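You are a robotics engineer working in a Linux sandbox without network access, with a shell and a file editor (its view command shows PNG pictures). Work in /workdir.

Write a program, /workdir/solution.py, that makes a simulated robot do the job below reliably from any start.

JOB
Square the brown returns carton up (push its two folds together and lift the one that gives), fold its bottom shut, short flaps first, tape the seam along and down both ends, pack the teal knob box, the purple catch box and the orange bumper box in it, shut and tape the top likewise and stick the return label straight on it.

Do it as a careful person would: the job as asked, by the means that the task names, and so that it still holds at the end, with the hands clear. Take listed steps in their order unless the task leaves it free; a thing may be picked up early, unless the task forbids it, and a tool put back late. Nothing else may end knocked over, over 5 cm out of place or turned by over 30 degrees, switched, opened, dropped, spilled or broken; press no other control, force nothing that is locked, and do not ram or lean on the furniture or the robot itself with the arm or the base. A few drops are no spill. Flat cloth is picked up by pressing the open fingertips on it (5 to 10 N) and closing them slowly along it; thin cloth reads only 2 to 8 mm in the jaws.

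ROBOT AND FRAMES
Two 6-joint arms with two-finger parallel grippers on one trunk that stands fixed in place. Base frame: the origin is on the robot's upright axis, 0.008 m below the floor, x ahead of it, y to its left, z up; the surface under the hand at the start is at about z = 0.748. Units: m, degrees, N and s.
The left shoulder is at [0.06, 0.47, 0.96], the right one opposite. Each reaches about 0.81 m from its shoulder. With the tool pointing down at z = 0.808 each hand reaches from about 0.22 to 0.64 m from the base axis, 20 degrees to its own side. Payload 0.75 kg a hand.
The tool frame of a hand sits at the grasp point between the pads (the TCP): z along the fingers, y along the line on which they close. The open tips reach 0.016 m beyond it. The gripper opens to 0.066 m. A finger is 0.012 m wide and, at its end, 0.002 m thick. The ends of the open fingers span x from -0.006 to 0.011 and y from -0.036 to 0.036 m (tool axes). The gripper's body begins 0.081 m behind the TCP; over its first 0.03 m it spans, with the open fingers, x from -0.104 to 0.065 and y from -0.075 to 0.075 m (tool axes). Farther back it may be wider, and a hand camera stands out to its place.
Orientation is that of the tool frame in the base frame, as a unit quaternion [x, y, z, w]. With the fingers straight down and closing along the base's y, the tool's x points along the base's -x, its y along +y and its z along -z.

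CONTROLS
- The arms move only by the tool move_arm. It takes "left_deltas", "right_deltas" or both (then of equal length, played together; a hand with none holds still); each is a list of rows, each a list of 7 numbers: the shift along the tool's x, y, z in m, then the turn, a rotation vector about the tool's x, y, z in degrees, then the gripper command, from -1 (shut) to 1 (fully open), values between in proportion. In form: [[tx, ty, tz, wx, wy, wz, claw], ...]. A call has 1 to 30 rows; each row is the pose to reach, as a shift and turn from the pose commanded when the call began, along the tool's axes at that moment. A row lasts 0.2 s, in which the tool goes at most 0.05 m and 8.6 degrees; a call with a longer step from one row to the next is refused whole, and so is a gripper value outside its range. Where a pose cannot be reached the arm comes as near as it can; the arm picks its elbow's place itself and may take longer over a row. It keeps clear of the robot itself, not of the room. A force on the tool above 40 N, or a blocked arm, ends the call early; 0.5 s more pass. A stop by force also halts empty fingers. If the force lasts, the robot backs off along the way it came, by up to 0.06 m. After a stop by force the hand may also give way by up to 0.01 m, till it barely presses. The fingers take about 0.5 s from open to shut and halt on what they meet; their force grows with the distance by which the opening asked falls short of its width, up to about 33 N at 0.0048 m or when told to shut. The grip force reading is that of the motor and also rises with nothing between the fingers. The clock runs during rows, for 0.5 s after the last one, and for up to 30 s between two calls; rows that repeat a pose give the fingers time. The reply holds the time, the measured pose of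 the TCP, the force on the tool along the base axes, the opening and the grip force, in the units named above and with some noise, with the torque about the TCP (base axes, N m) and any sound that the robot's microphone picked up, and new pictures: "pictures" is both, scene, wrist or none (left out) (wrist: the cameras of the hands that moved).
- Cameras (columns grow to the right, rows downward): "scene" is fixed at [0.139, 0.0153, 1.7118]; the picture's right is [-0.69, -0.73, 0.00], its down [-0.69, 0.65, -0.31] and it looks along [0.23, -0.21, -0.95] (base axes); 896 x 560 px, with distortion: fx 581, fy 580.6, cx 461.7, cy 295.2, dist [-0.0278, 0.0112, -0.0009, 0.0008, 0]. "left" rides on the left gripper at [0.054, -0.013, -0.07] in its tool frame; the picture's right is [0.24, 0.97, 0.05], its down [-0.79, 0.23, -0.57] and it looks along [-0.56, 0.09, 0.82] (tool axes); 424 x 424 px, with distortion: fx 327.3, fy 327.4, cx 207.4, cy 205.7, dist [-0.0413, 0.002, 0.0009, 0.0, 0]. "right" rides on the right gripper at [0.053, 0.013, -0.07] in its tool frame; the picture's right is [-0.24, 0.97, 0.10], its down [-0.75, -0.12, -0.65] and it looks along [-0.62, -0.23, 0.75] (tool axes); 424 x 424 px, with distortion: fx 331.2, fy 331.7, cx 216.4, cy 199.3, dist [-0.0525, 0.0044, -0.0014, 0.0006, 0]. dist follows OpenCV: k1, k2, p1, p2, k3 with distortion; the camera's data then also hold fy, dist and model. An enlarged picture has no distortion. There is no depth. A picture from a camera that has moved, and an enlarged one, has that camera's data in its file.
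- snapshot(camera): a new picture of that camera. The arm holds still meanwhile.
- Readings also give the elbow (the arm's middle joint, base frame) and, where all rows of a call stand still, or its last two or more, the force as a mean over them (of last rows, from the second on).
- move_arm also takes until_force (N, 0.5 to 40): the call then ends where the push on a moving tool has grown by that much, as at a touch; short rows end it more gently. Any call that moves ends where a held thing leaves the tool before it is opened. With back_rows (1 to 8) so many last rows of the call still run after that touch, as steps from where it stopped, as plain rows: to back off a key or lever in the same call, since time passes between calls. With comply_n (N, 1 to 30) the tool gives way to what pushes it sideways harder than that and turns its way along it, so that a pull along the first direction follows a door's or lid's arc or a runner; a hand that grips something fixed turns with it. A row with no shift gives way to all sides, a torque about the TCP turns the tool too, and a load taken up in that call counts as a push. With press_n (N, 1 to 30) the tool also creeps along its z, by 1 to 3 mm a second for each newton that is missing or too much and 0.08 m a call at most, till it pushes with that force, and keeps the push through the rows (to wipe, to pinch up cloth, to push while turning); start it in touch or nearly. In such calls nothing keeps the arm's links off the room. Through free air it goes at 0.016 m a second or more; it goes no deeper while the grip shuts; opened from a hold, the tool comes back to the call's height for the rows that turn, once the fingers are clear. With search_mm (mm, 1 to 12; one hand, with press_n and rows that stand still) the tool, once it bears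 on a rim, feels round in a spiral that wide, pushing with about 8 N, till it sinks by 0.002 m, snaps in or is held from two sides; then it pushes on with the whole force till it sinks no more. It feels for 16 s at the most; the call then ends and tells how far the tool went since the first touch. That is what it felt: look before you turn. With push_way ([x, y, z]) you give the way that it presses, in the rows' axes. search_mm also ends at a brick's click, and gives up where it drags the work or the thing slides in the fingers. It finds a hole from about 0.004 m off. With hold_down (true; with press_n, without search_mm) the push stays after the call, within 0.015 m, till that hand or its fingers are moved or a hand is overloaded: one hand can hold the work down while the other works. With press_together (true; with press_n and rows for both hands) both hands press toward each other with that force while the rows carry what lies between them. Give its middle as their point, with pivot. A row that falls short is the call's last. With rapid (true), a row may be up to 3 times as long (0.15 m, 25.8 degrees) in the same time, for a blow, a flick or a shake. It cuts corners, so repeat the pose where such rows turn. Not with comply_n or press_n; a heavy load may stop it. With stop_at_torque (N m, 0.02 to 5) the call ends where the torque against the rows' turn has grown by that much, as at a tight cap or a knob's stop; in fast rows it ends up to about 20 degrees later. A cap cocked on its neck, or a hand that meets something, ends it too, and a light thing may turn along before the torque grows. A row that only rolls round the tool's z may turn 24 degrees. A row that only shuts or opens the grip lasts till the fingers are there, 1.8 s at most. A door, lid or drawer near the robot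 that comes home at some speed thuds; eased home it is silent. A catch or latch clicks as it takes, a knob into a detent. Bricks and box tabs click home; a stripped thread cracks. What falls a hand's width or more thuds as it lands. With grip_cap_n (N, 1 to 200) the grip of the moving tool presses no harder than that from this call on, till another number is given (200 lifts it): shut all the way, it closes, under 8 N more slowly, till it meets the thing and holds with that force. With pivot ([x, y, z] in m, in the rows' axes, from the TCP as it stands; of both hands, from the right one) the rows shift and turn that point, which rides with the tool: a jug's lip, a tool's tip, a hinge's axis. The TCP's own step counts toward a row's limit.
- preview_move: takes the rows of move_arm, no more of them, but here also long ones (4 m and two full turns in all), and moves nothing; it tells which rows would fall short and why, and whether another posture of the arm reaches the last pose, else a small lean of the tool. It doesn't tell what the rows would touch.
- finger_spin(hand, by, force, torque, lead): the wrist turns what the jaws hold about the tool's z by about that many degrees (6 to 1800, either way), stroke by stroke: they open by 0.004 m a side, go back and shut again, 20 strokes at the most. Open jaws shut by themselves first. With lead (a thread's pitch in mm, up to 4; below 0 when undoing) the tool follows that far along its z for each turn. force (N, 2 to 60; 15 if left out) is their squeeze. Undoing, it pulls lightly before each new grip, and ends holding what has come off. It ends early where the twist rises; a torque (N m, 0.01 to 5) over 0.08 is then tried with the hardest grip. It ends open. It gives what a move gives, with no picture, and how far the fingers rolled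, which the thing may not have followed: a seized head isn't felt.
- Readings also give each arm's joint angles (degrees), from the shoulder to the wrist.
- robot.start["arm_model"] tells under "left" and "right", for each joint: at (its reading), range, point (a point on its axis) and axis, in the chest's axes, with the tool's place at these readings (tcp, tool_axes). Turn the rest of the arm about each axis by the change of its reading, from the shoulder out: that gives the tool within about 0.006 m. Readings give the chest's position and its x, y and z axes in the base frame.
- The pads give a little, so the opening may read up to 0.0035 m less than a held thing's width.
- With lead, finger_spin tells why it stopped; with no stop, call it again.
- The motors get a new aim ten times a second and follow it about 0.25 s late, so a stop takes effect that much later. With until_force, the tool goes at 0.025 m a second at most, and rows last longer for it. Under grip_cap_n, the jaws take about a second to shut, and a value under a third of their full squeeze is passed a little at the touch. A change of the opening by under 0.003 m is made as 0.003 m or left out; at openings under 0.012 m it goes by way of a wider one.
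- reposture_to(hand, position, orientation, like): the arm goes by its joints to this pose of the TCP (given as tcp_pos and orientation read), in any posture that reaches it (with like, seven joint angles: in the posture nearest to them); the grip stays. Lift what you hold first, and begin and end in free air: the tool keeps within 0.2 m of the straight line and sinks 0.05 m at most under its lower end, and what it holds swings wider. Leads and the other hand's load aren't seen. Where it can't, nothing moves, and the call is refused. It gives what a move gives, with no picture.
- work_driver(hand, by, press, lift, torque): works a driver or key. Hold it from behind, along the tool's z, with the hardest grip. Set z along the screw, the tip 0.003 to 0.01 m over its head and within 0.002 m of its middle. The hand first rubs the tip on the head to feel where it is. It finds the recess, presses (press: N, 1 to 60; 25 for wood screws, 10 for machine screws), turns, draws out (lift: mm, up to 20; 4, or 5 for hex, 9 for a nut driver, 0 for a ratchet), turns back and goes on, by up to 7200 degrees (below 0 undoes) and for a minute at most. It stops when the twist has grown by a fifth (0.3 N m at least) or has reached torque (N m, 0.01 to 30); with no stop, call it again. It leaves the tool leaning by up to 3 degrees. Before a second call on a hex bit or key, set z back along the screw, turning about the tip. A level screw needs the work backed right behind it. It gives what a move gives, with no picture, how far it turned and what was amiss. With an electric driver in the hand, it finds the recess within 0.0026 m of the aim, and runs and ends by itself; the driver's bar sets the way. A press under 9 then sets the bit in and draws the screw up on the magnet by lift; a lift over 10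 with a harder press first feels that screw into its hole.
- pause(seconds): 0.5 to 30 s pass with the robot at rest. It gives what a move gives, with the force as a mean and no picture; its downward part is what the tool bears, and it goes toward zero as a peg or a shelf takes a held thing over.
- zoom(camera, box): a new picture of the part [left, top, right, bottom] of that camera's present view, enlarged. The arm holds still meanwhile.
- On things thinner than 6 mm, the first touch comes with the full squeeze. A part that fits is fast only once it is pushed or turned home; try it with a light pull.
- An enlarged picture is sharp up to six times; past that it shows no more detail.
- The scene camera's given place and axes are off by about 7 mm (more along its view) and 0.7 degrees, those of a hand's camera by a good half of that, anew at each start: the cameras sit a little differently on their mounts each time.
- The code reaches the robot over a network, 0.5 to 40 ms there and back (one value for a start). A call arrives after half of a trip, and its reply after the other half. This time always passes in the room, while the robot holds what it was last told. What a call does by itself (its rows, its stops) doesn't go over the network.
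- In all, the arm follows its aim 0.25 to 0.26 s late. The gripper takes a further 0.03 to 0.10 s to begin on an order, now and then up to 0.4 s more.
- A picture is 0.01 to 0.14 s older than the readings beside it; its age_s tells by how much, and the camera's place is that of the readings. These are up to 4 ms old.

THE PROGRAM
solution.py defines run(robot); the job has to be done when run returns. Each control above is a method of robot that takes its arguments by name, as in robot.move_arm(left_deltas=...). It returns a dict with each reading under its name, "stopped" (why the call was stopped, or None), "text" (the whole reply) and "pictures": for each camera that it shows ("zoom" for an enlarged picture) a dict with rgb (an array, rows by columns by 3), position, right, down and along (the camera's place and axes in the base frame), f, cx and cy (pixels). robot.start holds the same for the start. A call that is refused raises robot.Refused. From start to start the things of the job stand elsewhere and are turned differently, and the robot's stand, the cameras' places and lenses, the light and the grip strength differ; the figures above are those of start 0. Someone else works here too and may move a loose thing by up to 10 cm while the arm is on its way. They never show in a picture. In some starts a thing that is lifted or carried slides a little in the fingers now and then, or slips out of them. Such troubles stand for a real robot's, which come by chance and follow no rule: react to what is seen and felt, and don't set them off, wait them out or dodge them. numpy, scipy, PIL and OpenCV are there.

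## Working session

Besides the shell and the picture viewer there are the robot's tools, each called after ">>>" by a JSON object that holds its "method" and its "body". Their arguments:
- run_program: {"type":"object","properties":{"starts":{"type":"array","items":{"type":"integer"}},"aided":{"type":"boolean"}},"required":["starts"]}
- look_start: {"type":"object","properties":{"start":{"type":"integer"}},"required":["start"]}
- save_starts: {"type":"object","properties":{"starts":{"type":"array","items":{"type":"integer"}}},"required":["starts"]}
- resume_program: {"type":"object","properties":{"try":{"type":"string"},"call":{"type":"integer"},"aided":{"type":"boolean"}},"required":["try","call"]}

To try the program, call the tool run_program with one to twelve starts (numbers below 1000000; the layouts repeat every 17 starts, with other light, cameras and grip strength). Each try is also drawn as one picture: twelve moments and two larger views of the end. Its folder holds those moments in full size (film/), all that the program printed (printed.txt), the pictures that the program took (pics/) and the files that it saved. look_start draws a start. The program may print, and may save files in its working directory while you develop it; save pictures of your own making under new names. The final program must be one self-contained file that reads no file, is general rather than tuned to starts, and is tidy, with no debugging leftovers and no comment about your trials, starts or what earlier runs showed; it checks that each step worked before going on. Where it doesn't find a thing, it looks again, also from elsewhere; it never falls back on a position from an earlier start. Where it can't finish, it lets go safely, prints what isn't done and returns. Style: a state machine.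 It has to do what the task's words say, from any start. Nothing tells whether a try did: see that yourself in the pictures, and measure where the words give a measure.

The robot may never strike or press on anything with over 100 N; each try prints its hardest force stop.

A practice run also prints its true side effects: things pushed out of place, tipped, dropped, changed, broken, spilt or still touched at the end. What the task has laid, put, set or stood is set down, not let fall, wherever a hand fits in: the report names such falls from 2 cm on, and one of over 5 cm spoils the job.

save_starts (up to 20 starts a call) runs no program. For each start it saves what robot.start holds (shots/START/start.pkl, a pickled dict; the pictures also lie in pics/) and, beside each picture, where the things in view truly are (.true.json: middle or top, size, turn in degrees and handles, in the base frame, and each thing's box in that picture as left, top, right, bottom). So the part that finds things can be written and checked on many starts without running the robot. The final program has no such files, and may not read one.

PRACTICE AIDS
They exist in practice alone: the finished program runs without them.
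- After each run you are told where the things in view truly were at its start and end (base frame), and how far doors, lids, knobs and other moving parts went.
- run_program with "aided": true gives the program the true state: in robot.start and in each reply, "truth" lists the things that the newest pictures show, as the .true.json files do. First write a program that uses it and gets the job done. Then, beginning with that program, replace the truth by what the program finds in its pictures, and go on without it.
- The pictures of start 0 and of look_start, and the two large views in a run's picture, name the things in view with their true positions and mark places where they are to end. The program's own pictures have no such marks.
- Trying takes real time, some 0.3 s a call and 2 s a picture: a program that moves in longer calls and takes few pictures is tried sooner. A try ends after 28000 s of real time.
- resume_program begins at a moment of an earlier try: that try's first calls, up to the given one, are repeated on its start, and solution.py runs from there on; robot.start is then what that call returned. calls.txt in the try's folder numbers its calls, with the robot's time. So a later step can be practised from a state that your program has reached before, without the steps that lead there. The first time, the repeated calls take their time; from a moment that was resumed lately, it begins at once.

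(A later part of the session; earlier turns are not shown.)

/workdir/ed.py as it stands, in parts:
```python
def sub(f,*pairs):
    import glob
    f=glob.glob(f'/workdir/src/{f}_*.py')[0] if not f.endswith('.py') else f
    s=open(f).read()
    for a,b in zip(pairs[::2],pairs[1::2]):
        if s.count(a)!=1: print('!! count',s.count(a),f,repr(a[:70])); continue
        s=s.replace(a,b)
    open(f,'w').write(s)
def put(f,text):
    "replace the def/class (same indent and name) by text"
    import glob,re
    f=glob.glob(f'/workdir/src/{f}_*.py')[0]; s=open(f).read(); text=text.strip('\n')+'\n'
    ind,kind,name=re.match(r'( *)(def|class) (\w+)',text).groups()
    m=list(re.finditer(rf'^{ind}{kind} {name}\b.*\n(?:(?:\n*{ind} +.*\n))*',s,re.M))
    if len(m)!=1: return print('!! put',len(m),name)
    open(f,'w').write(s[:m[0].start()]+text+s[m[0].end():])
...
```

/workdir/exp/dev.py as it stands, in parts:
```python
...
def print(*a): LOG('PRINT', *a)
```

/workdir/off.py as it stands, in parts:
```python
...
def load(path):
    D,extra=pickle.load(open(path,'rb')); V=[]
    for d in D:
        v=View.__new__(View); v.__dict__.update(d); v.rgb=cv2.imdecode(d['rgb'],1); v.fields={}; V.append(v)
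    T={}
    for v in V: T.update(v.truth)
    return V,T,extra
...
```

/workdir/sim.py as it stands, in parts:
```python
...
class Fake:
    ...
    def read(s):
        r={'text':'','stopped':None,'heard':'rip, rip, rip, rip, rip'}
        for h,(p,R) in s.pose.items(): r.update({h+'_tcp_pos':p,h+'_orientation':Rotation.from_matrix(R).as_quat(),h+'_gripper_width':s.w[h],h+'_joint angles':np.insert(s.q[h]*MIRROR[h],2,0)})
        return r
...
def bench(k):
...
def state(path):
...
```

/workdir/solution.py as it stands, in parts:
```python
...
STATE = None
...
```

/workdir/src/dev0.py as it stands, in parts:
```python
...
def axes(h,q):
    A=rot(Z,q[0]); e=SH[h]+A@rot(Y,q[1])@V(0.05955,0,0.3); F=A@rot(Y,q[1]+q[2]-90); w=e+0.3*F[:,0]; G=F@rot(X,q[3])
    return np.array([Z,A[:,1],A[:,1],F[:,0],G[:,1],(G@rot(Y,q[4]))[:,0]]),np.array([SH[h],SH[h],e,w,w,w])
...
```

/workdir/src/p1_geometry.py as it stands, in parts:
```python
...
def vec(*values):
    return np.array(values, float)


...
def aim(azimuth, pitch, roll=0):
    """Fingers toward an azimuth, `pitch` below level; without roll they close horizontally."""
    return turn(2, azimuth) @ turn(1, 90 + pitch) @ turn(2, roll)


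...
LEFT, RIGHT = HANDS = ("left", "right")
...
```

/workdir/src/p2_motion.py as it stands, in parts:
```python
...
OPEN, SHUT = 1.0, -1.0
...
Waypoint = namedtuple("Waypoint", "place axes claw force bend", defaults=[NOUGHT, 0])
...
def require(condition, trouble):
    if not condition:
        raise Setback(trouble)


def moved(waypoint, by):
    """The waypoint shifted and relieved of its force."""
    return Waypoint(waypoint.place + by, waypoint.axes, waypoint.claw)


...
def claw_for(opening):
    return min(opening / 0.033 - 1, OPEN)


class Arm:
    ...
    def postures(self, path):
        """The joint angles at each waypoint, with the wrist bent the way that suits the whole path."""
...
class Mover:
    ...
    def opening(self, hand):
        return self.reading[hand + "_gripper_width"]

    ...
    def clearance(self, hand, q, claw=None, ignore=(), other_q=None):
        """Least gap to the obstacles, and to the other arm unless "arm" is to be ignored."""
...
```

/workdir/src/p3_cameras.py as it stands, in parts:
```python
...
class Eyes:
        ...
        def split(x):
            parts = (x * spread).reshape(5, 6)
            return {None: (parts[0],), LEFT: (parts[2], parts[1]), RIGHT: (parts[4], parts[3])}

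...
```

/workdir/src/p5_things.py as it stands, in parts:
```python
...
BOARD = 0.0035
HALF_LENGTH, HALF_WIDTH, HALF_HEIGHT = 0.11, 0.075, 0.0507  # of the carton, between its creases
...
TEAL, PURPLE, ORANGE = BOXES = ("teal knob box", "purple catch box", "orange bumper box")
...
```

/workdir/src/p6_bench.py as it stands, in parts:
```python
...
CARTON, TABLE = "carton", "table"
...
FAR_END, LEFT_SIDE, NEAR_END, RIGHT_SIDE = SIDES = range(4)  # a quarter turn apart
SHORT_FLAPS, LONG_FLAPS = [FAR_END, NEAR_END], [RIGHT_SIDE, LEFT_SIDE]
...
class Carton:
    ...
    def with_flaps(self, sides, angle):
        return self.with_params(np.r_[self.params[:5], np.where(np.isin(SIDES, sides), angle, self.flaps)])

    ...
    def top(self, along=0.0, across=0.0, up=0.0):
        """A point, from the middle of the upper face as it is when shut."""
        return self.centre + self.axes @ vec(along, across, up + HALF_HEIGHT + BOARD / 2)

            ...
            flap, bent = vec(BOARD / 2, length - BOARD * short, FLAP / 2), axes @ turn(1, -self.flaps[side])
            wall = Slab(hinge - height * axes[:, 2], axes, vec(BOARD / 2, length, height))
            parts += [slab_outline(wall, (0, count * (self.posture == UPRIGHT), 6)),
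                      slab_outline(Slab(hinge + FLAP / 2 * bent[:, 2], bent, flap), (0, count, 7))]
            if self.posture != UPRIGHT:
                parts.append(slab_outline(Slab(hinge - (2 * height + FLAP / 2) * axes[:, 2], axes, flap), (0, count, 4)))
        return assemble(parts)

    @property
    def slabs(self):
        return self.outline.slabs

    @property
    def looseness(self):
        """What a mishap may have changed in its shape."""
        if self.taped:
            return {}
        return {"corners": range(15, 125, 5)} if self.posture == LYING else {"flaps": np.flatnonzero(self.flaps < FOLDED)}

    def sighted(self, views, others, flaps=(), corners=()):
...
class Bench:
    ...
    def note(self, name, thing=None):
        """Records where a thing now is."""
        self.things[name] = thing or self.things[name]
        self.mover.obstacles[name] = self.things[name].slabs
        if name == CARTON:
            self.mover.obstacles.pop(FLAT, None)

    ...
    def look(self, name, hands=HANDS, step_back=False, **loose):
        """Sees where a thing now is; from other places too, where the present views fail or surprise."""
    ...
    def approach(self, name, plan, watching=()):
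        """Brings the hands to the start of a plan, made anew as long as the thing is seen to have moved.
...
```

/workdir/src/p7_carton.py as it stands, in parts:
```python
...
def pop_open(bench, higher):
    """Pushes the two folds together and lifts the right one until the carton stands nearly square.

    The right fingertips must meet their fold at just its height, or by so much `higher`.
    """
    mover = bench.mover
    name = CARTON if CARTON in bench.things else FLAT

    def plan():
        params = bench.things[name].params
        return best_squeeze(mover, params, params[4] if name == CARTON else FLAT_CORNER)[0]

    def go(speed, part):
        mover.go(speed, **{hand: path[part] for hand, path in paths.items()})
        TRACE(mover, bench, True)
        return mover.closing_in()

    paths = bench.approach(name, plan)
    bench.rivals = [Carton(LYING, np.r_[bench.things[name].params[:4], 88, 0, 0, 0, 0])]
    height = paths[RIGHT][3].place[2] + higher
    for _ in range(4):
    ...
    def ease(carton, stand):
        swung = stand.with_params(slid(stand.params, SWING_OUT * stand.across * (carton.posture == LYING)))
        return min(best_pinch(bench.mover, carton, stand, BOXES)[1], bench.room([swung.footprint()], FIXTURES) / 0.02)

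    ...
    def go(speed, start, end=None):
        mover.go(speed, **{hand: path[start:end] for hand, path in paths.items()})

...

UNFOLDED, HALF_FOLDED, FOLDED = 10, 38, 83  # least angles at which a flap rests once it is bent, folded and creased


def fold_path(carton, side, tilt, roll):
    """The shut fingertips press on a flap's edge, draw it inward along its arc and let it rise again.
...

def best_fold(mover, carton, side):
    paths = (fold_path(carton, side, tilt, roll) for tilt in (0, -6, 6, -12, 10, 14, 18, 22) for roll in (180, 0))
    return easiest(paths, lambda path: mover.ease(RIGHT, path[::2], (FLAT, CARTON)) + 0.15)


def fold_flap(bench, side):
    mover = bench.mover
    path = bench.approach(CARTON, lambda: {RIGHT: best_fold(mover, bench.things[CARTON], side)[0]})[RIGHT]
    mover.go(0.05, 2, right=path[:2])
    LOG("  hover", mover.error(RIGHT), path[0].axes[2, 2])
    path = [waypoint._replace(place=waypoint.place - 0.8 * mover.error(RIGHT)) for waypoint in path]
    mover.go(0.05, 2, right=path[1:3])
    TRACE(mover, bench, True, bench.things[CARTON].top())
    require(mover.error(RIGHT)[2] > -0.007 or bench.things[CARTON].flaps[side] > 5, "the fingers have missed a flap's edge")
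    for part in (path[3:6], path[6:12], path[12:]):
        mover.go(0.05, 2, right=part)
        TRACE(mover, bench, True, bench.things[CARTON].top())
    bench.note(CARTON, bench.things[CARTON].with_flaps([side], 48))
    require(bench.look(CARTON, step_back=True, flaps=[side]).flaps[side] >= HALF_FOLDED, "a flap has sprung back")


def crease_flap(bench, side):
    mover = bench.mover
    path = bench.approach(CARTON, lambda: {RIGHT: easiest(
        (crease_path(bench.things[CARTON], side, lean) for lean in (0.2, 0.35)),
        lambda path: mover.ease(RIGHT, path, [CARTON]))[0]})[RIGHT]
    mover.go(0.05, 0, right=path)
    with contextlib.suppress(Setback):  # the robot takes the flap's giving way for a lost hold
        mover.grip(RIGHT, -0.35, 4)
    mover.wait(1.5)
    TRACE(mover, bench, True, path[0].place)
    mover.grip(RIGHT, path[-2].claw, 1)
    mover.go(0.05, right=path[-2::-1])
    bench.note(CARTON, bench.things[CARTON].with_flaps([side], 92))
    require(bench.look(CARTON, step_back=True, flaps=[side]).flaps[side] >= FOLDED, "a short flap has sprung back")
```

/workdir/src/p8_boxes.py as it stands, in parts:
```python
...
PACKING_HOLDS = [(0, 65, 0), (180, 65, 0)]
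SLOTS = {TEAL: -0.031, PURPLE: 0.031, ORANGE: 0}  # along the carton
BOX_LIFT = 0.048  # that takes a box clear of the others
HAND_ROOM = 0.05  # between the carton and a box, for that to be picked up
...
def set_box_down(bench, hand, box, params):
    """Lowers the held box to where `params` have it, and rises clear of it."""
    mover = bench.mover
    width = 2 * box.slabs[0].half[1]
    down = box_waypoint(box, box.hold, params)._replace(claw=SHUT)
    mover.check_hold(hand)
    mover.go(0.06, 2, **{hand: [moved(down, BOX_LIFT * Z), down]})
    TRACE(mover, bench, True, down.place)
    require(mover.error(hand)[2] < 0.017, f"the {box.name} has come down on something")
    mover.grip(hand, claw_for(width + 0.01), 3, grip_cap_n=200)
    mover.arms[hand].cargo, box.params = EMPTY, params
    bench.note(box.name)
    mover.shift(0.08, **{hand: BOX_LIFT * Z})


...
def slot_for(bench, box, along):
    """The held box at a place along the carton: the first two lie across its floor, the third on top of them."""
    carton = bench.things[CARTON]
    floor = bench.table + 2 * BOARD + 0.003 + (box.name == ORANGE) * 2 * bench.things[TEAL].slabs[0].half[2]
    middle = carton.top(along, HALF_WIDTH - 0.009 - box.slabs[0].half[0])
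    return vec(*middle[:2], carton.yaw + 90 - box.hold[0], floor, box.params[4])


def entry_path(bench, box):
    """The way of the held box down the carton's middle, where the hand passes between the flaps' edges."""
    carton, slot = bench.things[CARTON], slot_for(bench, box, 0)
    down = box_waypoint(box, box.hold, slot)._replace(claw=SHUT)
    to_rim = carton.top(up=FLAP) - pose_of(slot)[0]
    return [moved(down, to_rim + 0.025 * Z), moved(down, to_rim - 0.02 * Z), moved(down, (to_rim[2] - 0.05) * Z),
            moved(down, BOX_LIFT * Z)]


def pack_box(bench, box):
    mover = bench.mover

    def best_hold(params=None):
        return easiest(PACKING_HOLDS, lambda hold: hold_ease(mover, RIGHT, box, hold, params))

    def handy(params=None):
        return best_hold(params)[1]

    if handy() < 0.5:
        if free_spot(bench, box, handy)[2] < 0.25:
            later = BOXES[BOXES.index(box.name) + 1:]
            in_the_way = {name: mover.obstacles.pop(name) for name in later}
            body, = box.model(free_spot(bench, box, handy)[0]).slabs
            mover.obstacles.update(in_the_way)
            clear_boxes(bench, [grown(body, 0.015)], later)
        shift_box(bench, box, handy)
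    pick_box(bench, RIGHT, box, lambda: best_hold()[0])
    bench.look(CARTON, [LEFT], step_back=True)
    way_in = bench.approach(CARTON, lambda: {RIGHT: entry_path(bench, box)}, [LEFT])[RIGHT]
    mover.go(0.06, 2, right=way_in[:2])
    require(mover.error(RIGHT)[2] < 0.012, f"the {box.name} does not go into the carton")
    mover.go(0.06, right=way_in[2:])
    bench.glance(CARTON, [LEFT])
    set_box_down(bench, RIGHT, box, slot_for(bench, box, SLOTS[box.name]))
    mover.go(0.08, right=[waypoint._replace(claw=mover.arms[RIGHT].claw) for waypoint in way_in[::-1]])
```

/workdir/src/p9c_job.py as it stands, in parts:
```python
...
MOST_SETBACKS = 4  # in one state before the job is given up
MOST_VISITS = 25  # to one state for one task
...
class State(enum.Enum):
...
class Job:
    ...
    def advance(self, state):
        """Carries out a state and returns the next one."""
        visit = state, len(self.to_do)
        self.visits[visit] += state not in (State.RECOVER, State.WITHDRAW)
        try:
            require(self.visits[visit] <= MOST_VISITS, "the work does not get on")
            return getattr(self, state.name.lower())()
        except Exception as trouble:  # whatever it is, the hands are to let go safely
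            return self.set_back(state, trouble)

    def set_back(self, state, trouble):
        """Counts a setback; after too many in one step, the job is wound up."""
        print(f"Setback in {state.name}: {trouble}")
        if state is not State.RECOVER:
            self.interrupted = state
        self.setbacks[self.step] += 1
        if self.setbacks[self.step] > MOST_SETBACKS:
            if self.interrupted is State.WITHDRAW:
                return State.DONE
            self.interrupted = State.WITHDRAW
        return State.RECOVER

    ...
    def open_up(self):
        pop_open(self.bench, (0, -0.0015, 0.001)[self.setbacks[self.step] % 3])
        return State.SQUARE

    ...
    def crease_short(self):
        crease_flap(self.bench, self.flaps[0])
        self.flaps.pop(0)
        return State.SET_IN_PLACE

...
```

```bash
cd /workdir && cat exp/t_packed.py; python3 exp/t_packed.py '090*'; cat sim.py
```

```text
import re,glob,pickle,numpy as np,sys
for d in sorted(sum((glob.glob('runs/'+a) for a in sys.argv[1:]),[])):
    n=[int(l[1:].split()[0]) for l in open(d+'/log.txt') if 'STATE FOLD_SHORT' in l or 'STATE PACK' in l]
    L=[(int(l[1:].split()[0]),l.split()[-1]) for l in open(d+'/log.txt') if '==== STATE' in l]
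    n=[b[0] for a,b in zip(L,L[1:]) if a[1]=='PACK' and b[1]=='FOLD_SHORT']
    if not n: continue
    f=[f for f in sorted(glob.glob(d+'/look_*_carton.pkl')) if int(f.split('_')[-2])>n[0]][0]
    T={}
    for v in pickle.load(open(f,'rb'))[0]: T.update(v['truth'])
    c=T['c']; y=(c['yaw']+90)%180-90; a=np.radians(y); al=np.array([np.cos(a),np.sin(a),0]); ac=np.array([-np.sin(a),np.cos(a),0]); o=[]
    for k in ('teal knob box','purple catch box','orange bumper box'):
        if k in T:
            t=T[k]; e=(np.array(t['centre'])-c['centre'])*1000; o.append(f"{k[0]} u{e@al:.0f} v{e@ac-76.8*np.sign(e@ac):.0f} yaw{(t['yaw']-y)%180-90:.0f} t{t['tilt']} top{(t['foot_top_z'][1]-c['centre'][2])*1000-50:.0f} {'x'.join(str(round(s*1000)) for s in t['size'])};")
    print(d[5:].replace('start',''),*o)
090_209 t u-33 v21 yaw-1 t7 top-53 97x56x39; p u33 v19 yaw-1 t7 top-55 108x54x37; o u3 v20 yaw-2 t2 top-24 86x48x32;
090_215 t u-29 v25 yaw-3 t8 top-51 87x51x35; p u35 v17 yaw-1 t11 top-52 97x49x33; o u5 v26 yaw0 t4 top-27 78x44x29;
090_216 t u-29 v26 yaw-1 t6 top-57 90x52x36; p u32 v19 yaw2 t8 top-58 100x50x34; o u-0 v30 yaw0 t3 top-30 80x45x30;
090_231 t u-28 v27 yaw-2 t18 top-48 88x51x35; p u30 v22 yaw-2 t21 top-49 97x49x33; o u0 v32 yaw0 t2 top-28 78x44x29;
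090_234 t u-31 v22 yaw-1 t7 top-54 95x55x38; p u33 v16 yaw-1 t7 top-56 106x53x36; o u2 v27 yaw0 t2 top-26 84x47x32;
# offline kinematic stand-in: sim.bench(k) gives a Bench for layout k whose looks change nothing
exec(open('/workdir/off.py').read())
def DUMP(*a,**k): pass
def TRACE(*a,**k): pass
def SAVE(*a): pass
class Fake:
    Refused=type('Refused',(Exception,),{})
    def __init__(s):
        s.q={h:vec(-20*MIRROR[h][0],-35,125,0,80,0) for h in HANDS}; s.pose={h:forward(h,s.q[h]) for h in HANDS}; s.pose={h:(p-0.016*R[:,2],R) for h,(p,R) in s.pose.items()}; s.w={h:0.066 for h in HANDS}; s.t=0; s.warn=[]; s.mover=None; s.q3=180
        s.start=dict(s.read(),pictures=pickle.load(open('/workdir/shots/0/start.pkl','rb'))['pictures'])
    def read(s):
        r={'text':'','stopped':None,'heard':'rip, rip, rip, rip, rip'}
        for h,(p,R) in s.pose.items(): r.update({h+'_tcp_pos':p,h+'_orientation':Rotation.from_matrix(R).as_quat(),h+'_gripper_width':s.w[h],h+'_joint angles':np.insert(s.q[h]*MIRROR[h],2,0)})
        return r
    def reposture_to(s,**k): return s.read()
    def pause(s,seconds): s.t+=seconds; return s.read()
    def move_arm(s,**k):
        for h in HANDS:
            p0,R0=s.pose[h]
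            for row in k.get(h+'_deltas',[]):
                n=len(k[h+'_deltas']); p,R=p0+R0@row[:3],R0@to_matrix(row[3:6]); pp,RR=s.pose[h]
                if np.linalg.norm(p-pp)>0.05 or angle_between(R,RR)>8.6: s.warn.append(f'ROW {h} {np.linalg.norm(p-pp):.3f} {angle_between(R,RR):.1f}')
                s.pose[h]=p,R; s.w[h]=0.033*(row[6]+1); q=s.q[h]=nearest(inverse(h,p+0.016*R[:,2],R),s.q[h]); s.warn+=['LIMIT']*int(abs(q[3:]).max()>175.3 and 'LIMIT' not in s.warn); s.q3=min(s.q3,q[2])
        s.t+=0.5+0.2*n; g=s.mover.clearance(LEFT,s.mover.arms[LEFT].q,ignore=s.mover.obstacles)
        if g<0.005: s.warn.append(f'ARMS {g:.3f}')
        return s.read()
EDGE={0:.2,1:.28,2:.22,3:.19,4:.196,5:.252,6:.184,7:.308,9:.19,10:.328,12:.256,15:.224}
def bench(k):
    L=pickle.load(open(f'/workdir/cache/lay{k}.pkl','rb')); r=Fake(); m=r.mover=Mover(r)
    for h in HANDS: m.anchor(h)
    b=Bench(m); g=globals(); g['table_height']=lambda P:L[FLAT][3]; g['table_edge']=lambda *a:L.get('edge') or EDGE[k]
    def find(t,*a):
        if t.params is None: t.params=L[t.name]
        return True
    Mover.holding=lambda *a:True; Thing.find=find; Carton.sighted=lambda c,*a,**k:(c,1); Mover.error=lambda *a:NOUGHT
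    Eyes.wrist=Eyes.scene=Eyes.calibrate=lambda *a:None
    b.survey(); return b
LAYS=[k for k in range(17) if os.path.exists(f'/workdir/cache/lay{k}.pkl')]
def why(m,h,path,ignore=()):
    q=m.arms[h].postures(path); C,r=m.arms[h].balls(q,max(w.claw for w in path))
    G={n:min(((distance_to(s,C)-r).min(),np.unravel_index((distance_to(s,C)-r).argmin(),C.shape[:2])) for s in S) for n,S in m.obstacles.items() if n not in ignore}; n=min(G,key=G.get)
    M=np.minimum(q-JOINT_LOW,JOINT_HIGH-q); i,j=np.unravel_index(M.argmin(),M.shape)
    return f"{h[0]}: q3 {q[:,2].min():.0f} q{j+1}={q[i,j]:.0f}@{i} {n[:5]} {G[n][0]*1000:.0f}@{G[n][1][0]}b{G[n][1][1]}"+(' WIND' if abs(np.diff(q,axis=0)).max(initial=0)>120 else '')
Mover.closing_in=lambda m:0
def plot(b,extra=(),title=''):
    im=np.full((330,600,3),255,np.uint8); px=lambda p:np.c_[(0.45-np.array(p)[...,1])*500,(0.8-np.array(p)[...,0])*500].astype(np.int32)
    def poly(s,c):
        P=s.centre+np.array(list(itertools.product((-1,1),repeat=3)))*s.half@s.axes.T; cv2.polylines(im,[cv2.convexHull(px(P))],True,c,1,cv2.LINE_AA)
    for n,S in b.mover.obstacles.items():
        for s in S: poly(s,{TEAL:(160,160,0),PURPLE:(200,0,160),ORANGE:(0,130,255),'unknown':(200,200,200),GUN:(0,0,200)}.get(n,(0,0,0)))
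    for s in extra: poly(s,(0,180,0))
    cv2.polylines(im,[px(b.own_area[:,0])],True,(255,120,120),1); cv2.polylines(im,[px([(b.edge,-1),(b.edge,1)])],False,(0,80,120),1); cv2.putText(im,title,(5,20),0,0.6,(0,0,0)); return im
def state(path):
    import io
    class U(pickle.Unpickler):
        def persistent_load(s,k):
            if k[0]=='robot': return None
            if k[0]=='g': return globals()[k[1]]
            if k[0]=='img': return np.zeros(k[1],np.uint8)
            t=things_of_the_job()[k[1]]; t.params=k[2]; return t
    return U(open(path,'rb')).load()[2]
def looks_bare(*a): return False
def sighted_label(b,up):
    x,y,z=label_hold(b.things[CARTON],up*LABEL_HOVER).place; return vec(x,y,b.things[CARTON].yaw,z,0,0)
def sight_gun(b): pass
_op=Mover.opening; Mover.opening=lambda m,h: 0.0233 if m.arms[h].cargo.name==GUN else _op(m,h)
```

```bash
cd /workdir && cat F G; grep -n "STATE" runs/090_start209/log.txt | tail -32 | awk '{printf "%s %s; ", $1, $NF}'; echo; awk '/STATE PACK/{f=1} f' runs/090_start209/log.txt | awk '/STATE FOLD_SHORT/{f=1} f' | grep -v hover | cut -c1-170 | head -70
```

```text
#!/bin/bash
# F start from to : terse log lines
W=${W:-230} ./G $1 $2 $3 | sed 's/ t90//; s/^\[\([0-9]*\) [0-9]*\]/\1/; s/  !! {.heard.://; s/\.0\b//g' | grep -v "!! {'stopped"; echo
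#!/bin/bash
# G start from to : log lines by call number (last run of that start, or NNN_startK)
R=$(ls -d runs/*_start$1 runs/$1 2>/dev/null | tail -1); awk -F'[][ ]' -v a=$2 -v b=$3 '$2>=a && $2<=b' $R/log.txt | grep -v "PRINT" | sed 's/==== STATE/==/; s/Setback//; s/; the commanded pose.*//; s/\([^0-9]\)0\./\1./g; s/, / /g' | cut -c1-${W:-190}
200:[389 TURN_OVER; 208:[410 SET_IN_PLACE; 213:[424 SET_IN_PLACE; 214:[424 PACK; 220:[446 PACK; 229:[480 PACK; 235:[502 FOLD_SHORT; 243:[519 SET_IN_PLACE; 244:[519 CREASE_SHORT; 248:[533 SET_IN_PLACE; 249:[533 FOLD_SHORT; 257:[550 SET_IN_PLACE; 258:[550 CREASE_SHORT; 262:[564 SET_IN_PLACE; 263:[564 FOLD_LONG; 272:[575 RECOVER; 274:[585 SET_IN_PLACE; 275:[585 FOLD_LONG; 284:[596 RECOVER; 286:[606 SET_IN_PLACE; 287:[606 FOLD_LONG; 296:[617 RECOVER; 298:[627 SET_IN_PLACE; 308:[655 RECOVER; 311:[669 SET_IN_PLACE; 312:[669 FOLD_LONG; 321:[680 RECOVER; 323:[690 SET_IN_PLACE; 324:[690 FOLD_LONG; 333:[701 RECOVER; 334:[707 WITHDRAW; 335:[708 DONE; 
[502 915] ==== STATE FOLD_SHORT
[506 923] carton (0.362 -0.182 -38 0.738 92 -0.862 6 -0.595 4) 0.35 | BB=90 FB=90 LW=90 RB=90 [0.406, -0.126, 0.787] y-37.0 t90
[509 928] T [0,2,-2] [1,-5,-1] | BB=90 FB=90 LB=90 RB=90 RT=-3 [0.406, -0.125, 0.787] y-37.0 t90
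[511 930] T [0,2,-2] [-1,-4,0] | BB=90 FB=90 LW=90 RB=90 RT=31 [0.406, -0.125, 0.787] y-37.0 t90
[513 934] T [0,2,-2] [-3,0,-3] | BB=90 FB=90 LB=90 RB=90 RT=99 [0.406, -0.125, 0.787] y-37.0 t90
[515 937] T [0,2,-2] [0,-1,1] | BB=90 FB=90 LW=90 RB=90 RT=50 [0.406, -0.125, 0.787] y-37.0 t90
[519 941] carton (0.362 -0.182 -37 0.738 92 52 3 0.005 1.636) 0.325 | BB=90 LW=90 RT=50 [0.406, -0.125, 0.787] y-37.0 t90
[519 941] ==== STATE SET_IN_PLACE
[519 941] ==== STATE CREASE_SHORT
[523 949] carton (0.363 -0.182 -38 0.738 93 52 4 -0.580 3) 0.301 | BB=90 FB=90 LW=90 RB=90 RT=50 [0.406, -0.125, 0.787] y-37.0 t90
[527 963] T [-1,0,-1] [3,4,14] | BB=90 FB=90 LB=90 LW=90 RB=90 RT=136 [0.409, -0.126, 0.787] y-37.0 t90
[533 973] carton (0.364 -0.184 -36 0.738 91 84 2 -0.376 3) 0.335 | BB=90 FB=90 LW=90 RB=90 RT=82 [0.409, -0.126, 0.787] y-37.0 t90
[533 973] ==== STATE SET_IN_PLACE
[533 973] ==== STATE FOLD_SHORT
[537 983] carton (0.364 -0.185 -36 0.738 90 84 3 -0.843 1.809) 0.369 | BB=90 FB=90 LB=90 LW=90 RT=82 [0.409, -0.126, 0.787] y-37.0 t90
[540 988] T [-1,1,-2] [-1,-1,-1] | BB=90 FB=90 LB=90 LW=90 RB=90 RT=82 [0.409, -0.126, 0.787] y-37.0 t90
[542 990] T [-1,1,-2] [2,-4,-4] | BB=90 FB=90 LB=90 LT=36 LW=90 RT=82 [0.409, -0.126, 0.787] y-37.0 t90
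[544 994] T [-1,1,-2] [1,-3,-3] | BB=90 FB=90 LB=90 LT=99 LW=90 RB=90 RT=82 [0.409, -0.126, 0.787] y-37.0 t90
[546 997] T [-1,1,-2] [0,0,2] | BB=90 FB=90 LB=90 LT=50 LW=90 RT=82 [0.409, -0.126, 0.787] y-37.0 t90
[550 1001] carton (0.364 -0.185 -36 0.738 90 85 1.426 52 0.005) 0.359 | BB=90 LT=50 LW=90 RT=82 [0.409, -0.126, 0.787] y-37.0 t90
[550 1001] ==== STATE SET_IN_PLACE
[550 1001] ==== STATE CREASE_SHORT
[554 1010] carton (0.365 -0.185 -36 0.738 89 85 1.248 48 -0.039) 0.31 | BB=90 FB=90 LB=90 LT=50 LW=90 RT=82 [0.409, -0.126, 0.787] y-37.0 t90
[558 1023] T [-1,1,-2] [3,4,15] | BB=90 FB=90 LB=90 LT=134 LW=90 RB=90 RT=82 [0.409, -0.123, 0.787] y-37.0 t90
[564 1034] carton (0.364 -0.182 -36 0.738 90 85 1.240 83 -0.240) 0.358 | BB=90 LT=80 LW=90 RT=82 [0.409, -0.123, 0.787] y-37.0 t90
[564 1034] ==== STATE SET_IN_PLACE
[564 1034] ==== STATE FOLD_LONG
[568 1042] carton (0.364 -0.183 -36 0.738 90 85 1.387 80 0.038) 0.412 | BB=90 LB=90 LT=80 LW=90 RB=90 RT=82 [0.409, -0.123, 0.787] y-37.0 t90
[571 1047] T [-1,1,-2] [-1,1,0] | BB=90 BT=2 LB=90 LT=80 LW=90 RB=90 RT=82 [0.409, -0.123, 0.787] y-37.0 t90
[573 1049] T [-1,1,-2] [0,-2,6] | BB=90 BT=21 LB=90 LT=81 LW=90 RB=90 RT=82 [0.419, -0.114, 0.787] y-37.0 t90
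[574 1050]   !! {'stopped': 'stopped in row 6 (right hand): the force on the tool passed its limit at 40 N (the readings are from after the stop); the commanded pose is n
[574 1050] FAIL go<fold_flap<fold_long Setback('the move was stopped: stopped in row 6 (right hand): the force on the tool passed its limit at 40 N (the readings are from
[575 1050] T | BB=90 BT=22 LB=90 LT=82 LW=90 RB=90 RT=83 [0.435, -0.097, 0.787] y-37.0 t90
[575 1050] PRINT Setback in FOLD_LONG: the move was stopped: stopped in row 6 (right hand): the force on the tool passed its limit at 40 N (the readings are from after th
[575 1050] ==== STATE RECOVER
[585 1060] carton (0.390 -0.154 -37 0.738 91 85 2 82 5) 0.36 | BB=90 BT=8 LT=80 LW=90 RT=82 [0.435, -0.097, 0.787] y-37.0 t90
[585 1060] ==== STATE SET_IN_PLACE
[585 1060] ==== STATE FOLD_LONG
[589 1070] carton (0.390 -0.155 -36 0.738 90 85 1.989 81 7) 0.412 | BB=90 BT=8 LB=90 LT=80 LW=90 RB=90 RT=82 [0.435, -0.097, 0.787] y-37.0 t90
[592 1075] T [0,2,-1] [-1,1,-1] | BB=90 BT=10 LB=90 LT=80 LW=90 RB=90 RT=82 [0.435, -0.097, 0.788] y-37.0 t90
[594 1077] T [0,2,-1] [-1,-1,9] | BB=90 BT=22 LB=90 LT=81 LW=90 RB=90 RT=83 [0.448, -0.084, 0.787] y-38.0 t90
[595 1078]   !! {'stopped': 'stopped in row 6 (right hand): the force on the tool passed its limit at 40 N (the readings are from after the stop); the commanded pose is n
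[595 1078] FAIL go<fold_flap<fold_long Setback('the move was stopped: stopped in row 6 (right hand): the force on the tool passed its limit at 40 N (the readings are from
[596 1078] T | BB=90 BT=23 LB=90 LT=82 LW=90 RB=90 RT=84 [0.461, -0.069, 0.787] y-38.0 t90
[596 1078] PRINT Setback in FOLD_LONG: the move was stopped: stopped in row 6 (right hand): the force on the tool passed its limit at 40 N (the readings are from after th
[596 1078] ==== STATE RECOVER
[606 1088] carton (0.415 -0.126 -37 0.738 91 85 1.820 83 7) 0.377 | BT=9 LT=80 LW=90 RT=82 [0.461, -0.069, 0.787] y-38.0 t90
[606 1088] ==== STATE SET_IN_PLACE
[606 1088] ==== STATE FOLD_LONG
[610 1098] carton (0.415 -0.127 -36 0.738 89 84 1.872 81 8) 0.423 | BB=90 BT=9 LB=90 LT=80 LW=90 RB=90 RT=82 [0.461, -0.069, 0.787] y-38.0 t90
[613 1103] T [-2,1,-1] [0,1,-1] | BB=90 BT=10 LB=90 LT=80 LW=90 RB=90 RT=82 [0.461, -0.069, 0.788] y-38.0 t90
[615 1106] T [-2,1,-1] [1,-2,10] | BB=90 BT=22 LB=90 LT=81 LW=90 RB=90 RT=83 [0.473, -0.057, 0.787] y-38.0 t90
[616 1107]   !! {'stopped': 'stopped in row 6 (right hand): the force on the tool passed its limit at 40 N (the readings are from after the stop); the commanded pose is n
[616 1107] FAIL go<fold_flap<fold_long Setback('the move was stopped: stopped in row 6 (right hand): the force on the tool passed its limit at 40 N (the readings are from
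[617 1107] T | BB=90 BT=23 LB=90 LT=82 LW=90 RB=90 RT=84 [0.488, -0.041, 0.787] y-38.0 t90
[617 1107] PRINT Setback in FOLD_LONG: the move was stopped: stopped in row 6 (right hand): the force on the tool passed its limit at 40 N (the readings are from after th
[617 1107] ==== STATE RECOVER
[627 1117] carton (0.441 -0.097 -37 0.738 91 84 2 82 8) 0.382 | BT=10 LT=80 LW=90 RT=82 [0.488, -0.041, 0.787] y-38.0 t90
[627 1117] ==== STATE SET_IN_PLACE
[631 1128] carton (0.440 -0.098 -37 0.738 90 83 0.960 84 8) 0.402 | BT=10 LB=90 LT=80 LW=90 RB=90 RT=82 [0.488, -0.041, 0.787] y-38.0 t90
[635 1134] T [7,3,1] [-1,-3,3] | BB=90 BT=10 FB=90 LB=90 LT=80 LW=90 RB=90 RT=82 [0.465, -0.072, 0.788] y-40.0 t90
[637 1136] T [4,1,1] [-3,-3,3] | BB=90 BT=10 FB=90 LB=90 LT=80 LW=90 RB=90 RT=82 [0.434, -0.101, 0.788] y-39.0 t90
[638 1137]   !! {'left hand out of reach, approached as far as the arm can': "row 2 (row 2: the arm would meet the robot's body; short by 0.004 m and 0.0 degrees)"}
[647 1142]   !! {'left hand out of reach, approached as far as the arm can': "row 3 (row 3: the arm would meet the robot's body; short by 0.008 m and 1.0 degrees)"}
[652 1146]   !! {'left hand out of reach, approached as far as the arm can': "row 3 (row 3: the arm would meet the robot's body; short by 0.008 m and 1.0 degrees)"}
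[654 1147] FAIL play_on<play_on<play_on<go<go<carry_between<slide<set_in_place Setback('a move fell short')
[655 1147] T | BB=90 BT=10 FB=90 LB=90 LT=80 LW=90 RB=90 RT=82 [0.44, -0.103, 0.787] y-41.0 t90
[655 1147] PRINT Setback in SET_IN_PLACE: a move fell short
[655 1147] ==== STATE RECOVER
[669 1162] carton (0.391 -0.158 -40 0.738 91 84 1.853 82 7) 0.381 | BT=10 FB=90 LB=90 LT=80 LW=90 RT=82 [0.44, -0.103, 0.787] y-41.0 t90
```

```bash
cd /workdir && python3 - <<'E'
import json,glob
o=[]
for f in sorted(glob.glob('shots/*/pics/*scene*.true.json')):
    T=json.load(open(f)); T=T if isinstance(T,list) else T.get('things',T)
    for t in T:
        if 'purple' in t['name']: o.append((f.split('/')[1], round(t['size'][0]*1000)))
print(o)
E
```

```text
[('0', 98), ('1', 100), ('10', 97), ('100', 106), ('101', 104), ('102', 98), ('103', 100), ('104', 101), ('105', 97), ('106', 107), ('107', 108), ('108', 95), ('109', 100), ('11', 97), ('110', 103), ('111', 102), ('112', 97), ('113', 97), ('114', 100), ('115', 106), ('116', 103), ('117', 106), ('118', 104), ('119', 98), ('12', 100), ('13', 106), ('14', 103), ('15', 106), ('16', 104), ('19', 101), ('2', 101), ('27', 97), ('3', 97), ('36', 101), ('4', 107), ('44', 97), ('5', 108), ('53', 101), ('6', 95), ('61', 97), ('7', 100), ('8', 103), ('9', 102)]
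```

```bash
cd /workdir && cat > /tmp/a.py <<'E'
exec(open('sim.py').read())
import glob
for d in sorted(glob.glob('runs/090_*')+glob.glob('runs/089_*')):
    L=[(int(l[1:].split()[0]),l.split()[-1]) for l in open(d+'/log.txt') if '==== STATE' in l]
    p=[n for n,s in L if s=='PACK']
    n=[n for n,s in L if s=='FOLD_LONG' and p and n>p[0]]
    if not n: continue
    try: j=state(f'{d}/state_{n[0]:03d}.pkl')
    except Exception as e: print(d,e); continue
    m=j.mover; c=j.carton
    path=best_fold(m,c,RIGHT_SIDE)[0]; qr=m.arms[RIGHT].postures(path)
    o=[]
    for al,pitch,roll in ((-.078,35,0),(-.078,45,0),(-.07,40,0),(-.085,40,0),(-.078,45,90),(-.078,45,-90),(-.07,50,-90)):
        down=Waypoint(c.top(al,0.03,-0.009),aim(c.yaw-12,pitch,roll),SHUT)
        P=[moved(down,0.06*Z-0.05*c.along),moved(down,0.02*Z),down]
        ql=m.arms[LEFT].postures(P)[-1]
        m.arms[RIGHT].claw=SHUT
        g=[m.clearance(LEFT,ql,SHUT,ignore=m.obstacles,other_q=q) for q in qr]
        o.append(f"{m.ease(LEFT,P,(CARTON,)):.1f}/{g[7]*1000:.0f}/{min(g)*1000:.0f}/{m.clearance(LEFT,m.arms[LEFT].postures(P)[0],SHUT,ignore=('arm',))*1000:.0f}")
    print(d[5:],c.params[:3].round(2),(path[0].axes[:,0]@c.across).round(1),*o)
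E
python3 - < /tmp/a.py; python3 ed.py arm_balls; grep -n "BALLS" src/p1_geometry.py | head; sed -n '/^HAND_BALLS/,/^$/p' src/p1_geometry.py
```

```text
089_start204 [  0.34  -0.2  -37.55] -1.0 0.9/41/37/35 0.9/16/13/34 0.9/22/19/29 0.9/34/31/39 0.9/45/24/38 0.9/45/24/38 1.0/31/8/34
089_start210 [  0.39  -0.16 -37.86] -1.0 0.8/38/35/37 0.8/13/11/36 0.7/20/17/31 0.7/31/29/42 0.8/43/21/40 0.8/43/21/40 0.9/29/6/35
089_start215 [  0.36  -0.17 -33.89] -1.0 0.9/38/34/38 0.9/13/10/37 0.9/19/16/32 0.9/31/28/43 0.9/42/21/41 0.9/42/21/41 1.0/29/6/36
089_start216 [  0.36  -0.17 -34.19] -1.0 0.9/39/36/37 0.9/14/12/36 0.9/21/18/31 0.9/32/30/42 0.9/44/22/40 0.9/44/22/40 1.0/30/7/36
090_start209 [  0.36  -0.18 -36.44] -1.0 0.8/39/35/36 0.9/14/11/34 0.8/20/17/30 0.8/32/29/41 0.9/43/22/38 0.9/43/22/38 1.0/30/7/34
090_start215 [  0.36  -0.16 -34.92] -1.0 0.9/40/38/38 0.9/15/14/37 0.8/21/19/32 0.8/33/32/42 0.9/43/25/42 0.9/43/25/42 1.0/29/9/39
090_start216 [  0.36  -0.17 -34.16] -1.0 0.9/38/34/39 0.9/13/10/37 0.9/19/16/33 0.9/31/28/43 0.9/42/21/41 0.9/42/21/41 1.0/29/6/37
090_start231 [  0.44  -0.15 -39.71] -1.0 0.6/39/35/36 0.7/14/11/35 0.6/20/17/30 0.6/32/29/41 0.7/44/22/39 0.7/44/22/39 0.9/30/7/34
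090_start234 [  0.41  -0.17 -38.8 ] -1.0 0.7/39/35/37 0.8/14/12/35 0.7/20/17/31 0.7/32/29/41 0.8/44/22/39 0.8/44/22/39 0.9/30/7/35
def arm_balls(hand, q, claw, cargo=NO_BALLS):
    """Centres and radii of balls that cover an arm and what it holds."""
    elbow, wrist, _, axes = chain(hand, q)
    elbow, wrist = elbow[..., None, :], wrist[..., None, :]
    local = np.vstack([hand_balls(claw), cargo])
    knee = elbow - UPPER_ARM[0] * (turn(2, q[..., 0]) @ turn(1, q[..., 1]))[..., None, :, 0]
    share = np.linspace(0, 0.85, 6)[:, None]
    centres = [wrist + (local[:, :3] + HAND_LENGTH * Z) @ np.swapaxes(axes, -1, -2),
               elbow + share * (wrist - elbow), knee + share * (SHOULDER[hand] - knee)]
    return np.concatenate(centres, -2), np.r_[local[:, 3], [0.055, *[0.042] * 5] * 2]

126:FINGER_BALLS = np.array([(0.002, 0.002, -0.007, 0.007), (0, 0.007, -0.024, 0.012),
128:BODY_BALLS = np.array([(0, y, -0.106, 0.026) for y in (-0.053, -0.02, 0.02, 0.053)]
132:NO_BALLS = np.zeros((0, 4))
199:    finger = FINGER_BALLS + vec(0, 0.0165 * (claw + 1), 0, 0)
200:    return np.vstack([finger, finger * vec(1, -1, 1, 1), BODY_BALLS])
203:def arm_balls(hand, q, claw, cargo=NO_BALLS):
```

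```bash
cd /workdir && cat > _e.py <<'E'
from ed import *
sub('p8','''SLOTS = {TEAL: -0.031, PURPLE: 0.031, ORANGE: 0}  # along the carton
''','''PACKED_END = 0.052  # along the carton; a box beyond it would keep the far flap from being creased
FINGER_ROOM = 0.007  # between two packed boxes
''',
'''    width = 2 * box.slabs[0].half[1]
''','',
'claw_for(width + 0.01)','claw_for(mover.opening(hand) + 0.006)',
'slot_for(bench, box, SLOTS[box.name])','slot_for(bench, box)',
'slot_for(bench, box, 0)','slot_for(bench, box, aside=0)')
put('p8','''def slot_for(bench, box, aside=1):
    """The held box in the carton: the first two lie across its floor, `aside` of the middle, the third on top of them."""
    carton = bench.things[CARTON]
    teal, purple = (bench.things[name].slabs[0].half for name in (TEAL, PURPLE))
    along, up = {TEAL: (PACKED_END - teal[1], 0.003), PURPLE: (PACKED_END - 2 * teal[1] - FINGER_ROOM - purple[1], 0.007),
                 ORANGE: (-0.002, 2 * teal[2] + 0.003)}[box.name]
    middle = carton.top(aside * along, HALF_WIDTH - 0.009 - box.slabs[0].half[0])
    return vec(*middle[:2], carton.yaw + 90 - box.hold[0], bench.table + 2 * BOARD + up, box.params[4])
''')
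sub('p7','''UNFOLDED, HALF_FOLDED, FOLDED = 10, 38, 83  # least angles at which a flap rests once it is bent, folded and creased
''','''UNFOLDED, HALF_FOLDED, FOLDED = 10, 38, 83  # least angles at which a flap rests once it is bent, folded and creased
LEVEL = 88  # a short flap that rests higher may jam the first long one
CREASED = {FAR_END: FOLDED, NEAR_END: 68}  # what is enough, as the near flap can be held down
''','''def best_fold(''','''def holding_path(carton):
    """The left fingertips hold the near flap down, beside the way of the first long one."""
    down = Waypoint(carton.top(-0.078, 0.03, -0.009), aim(carton.yaw - 6, 35), SHUT, -2 * Z)
    return [moved(down, 0.06 * Z - 0.05 * carton.along), moved(down, 0.025 * Z), down]


def best_fold(''',
'''    mover = bench.mover
    path = bench.approach(CARTON, lambda: {RIGHT: best_fold(mover, bench.things[CARTON], side)[0]})[RIGHT]
''','''    mover = bench.mover
    helpers = [LEFT] * bool(side == LONG_FLAPS[0] and bench.things[CARTON].flaps[NEAR_END] < LEVEL)
    holds = bench.approach(CARTON, lambda: {RIGHT: best_fold(mover, bench.things[CARTON], side)[0],
                                            **dict.fromkeys(helpers, holding_path(bench.things[CARTON]))})
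    path = holds.pop(RIGHT)
    if helpers:
        mover.go(0.05, left=holds[LEFT])
''',
'''    bench.note(CARTON, bench.things[CARTON].with_flaps([side], 48))
''','''    bench.note(CARTON, bench.things[CARTON].with_flaps([side], 48))
    if helpers:
        mover.go(0.08, left=holds[LEFT][::-1])
''',
'''def crease_flap(bench, side):
''','''def crease_flap(bench, side):
    """Creases a folded short flap; returns the angle at which it then rests."""
''',
'''    require(bench.look(CARTON, step_back=True, flaps=[side]).flaps[side] >= FOLDED, "a short flap has sprung back")
''','''    return bench.look(CARTON, step_back=True, flaps=[side]).flaps[side]
''')
sub('p9c','''    @property
    def step(self):
        return self.interrupted, len(self.to_do)
''','''    def step(self, state):
        """A state as it is used for the present task."""
        return state, len(self.to_do)
''',
'''        visit = state, len(self.to_do)
        self.visits[visit] += state not in (State.RECOVER, State.WITHDRAW)
        try:
            require(self.visits[visit] <= MOST_VISITS,''','''        self.visits[self.step(state)] += state not in (State.RECOVER, State.WITHDRAW)
        try:
            require(self.visits[self.step(state)] <= MOST_VISITS,''',
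'''        self.setbacks[self.step] += 1
        if self.setbacks[self.step] > MOST_SETBACKS:''','''        self.setbacks[self.step(self.interrupted)] += 1
        if self.setbacks[self.step(self.interrupted)] > MOST_SETBACKS:''',
'[self.setbacks[self.step] % 3]','[self.setbacks[self.step(State.OPEN_UP)] % 3]',
'''        crease_flap(self.bench, self.flaps[0])
''','''        enough = CREASED[self.flaps[0]] - 2 * self.setbacks[self.step(State.CREASE_SHORT)]
        require(crease_flap(self.bench, self.flaps[0]) >= enough, "a short flap has sprung back")
''')
E
./B DONE && ./DRY "[0,5]"
```

```text
built

 0  1024 cpu 13 
 5 PACK ['l: q3 61 q2=54@1 retur -0@1b2'] 1 CREASE_SHORT ['r: q3 95 q2=27@6 purpl 2@6b4'] 0 TAPE ['l: q3 65 q2=50@3 orang 1@3b0 WIND'] 1  1056 cpu 22 
```

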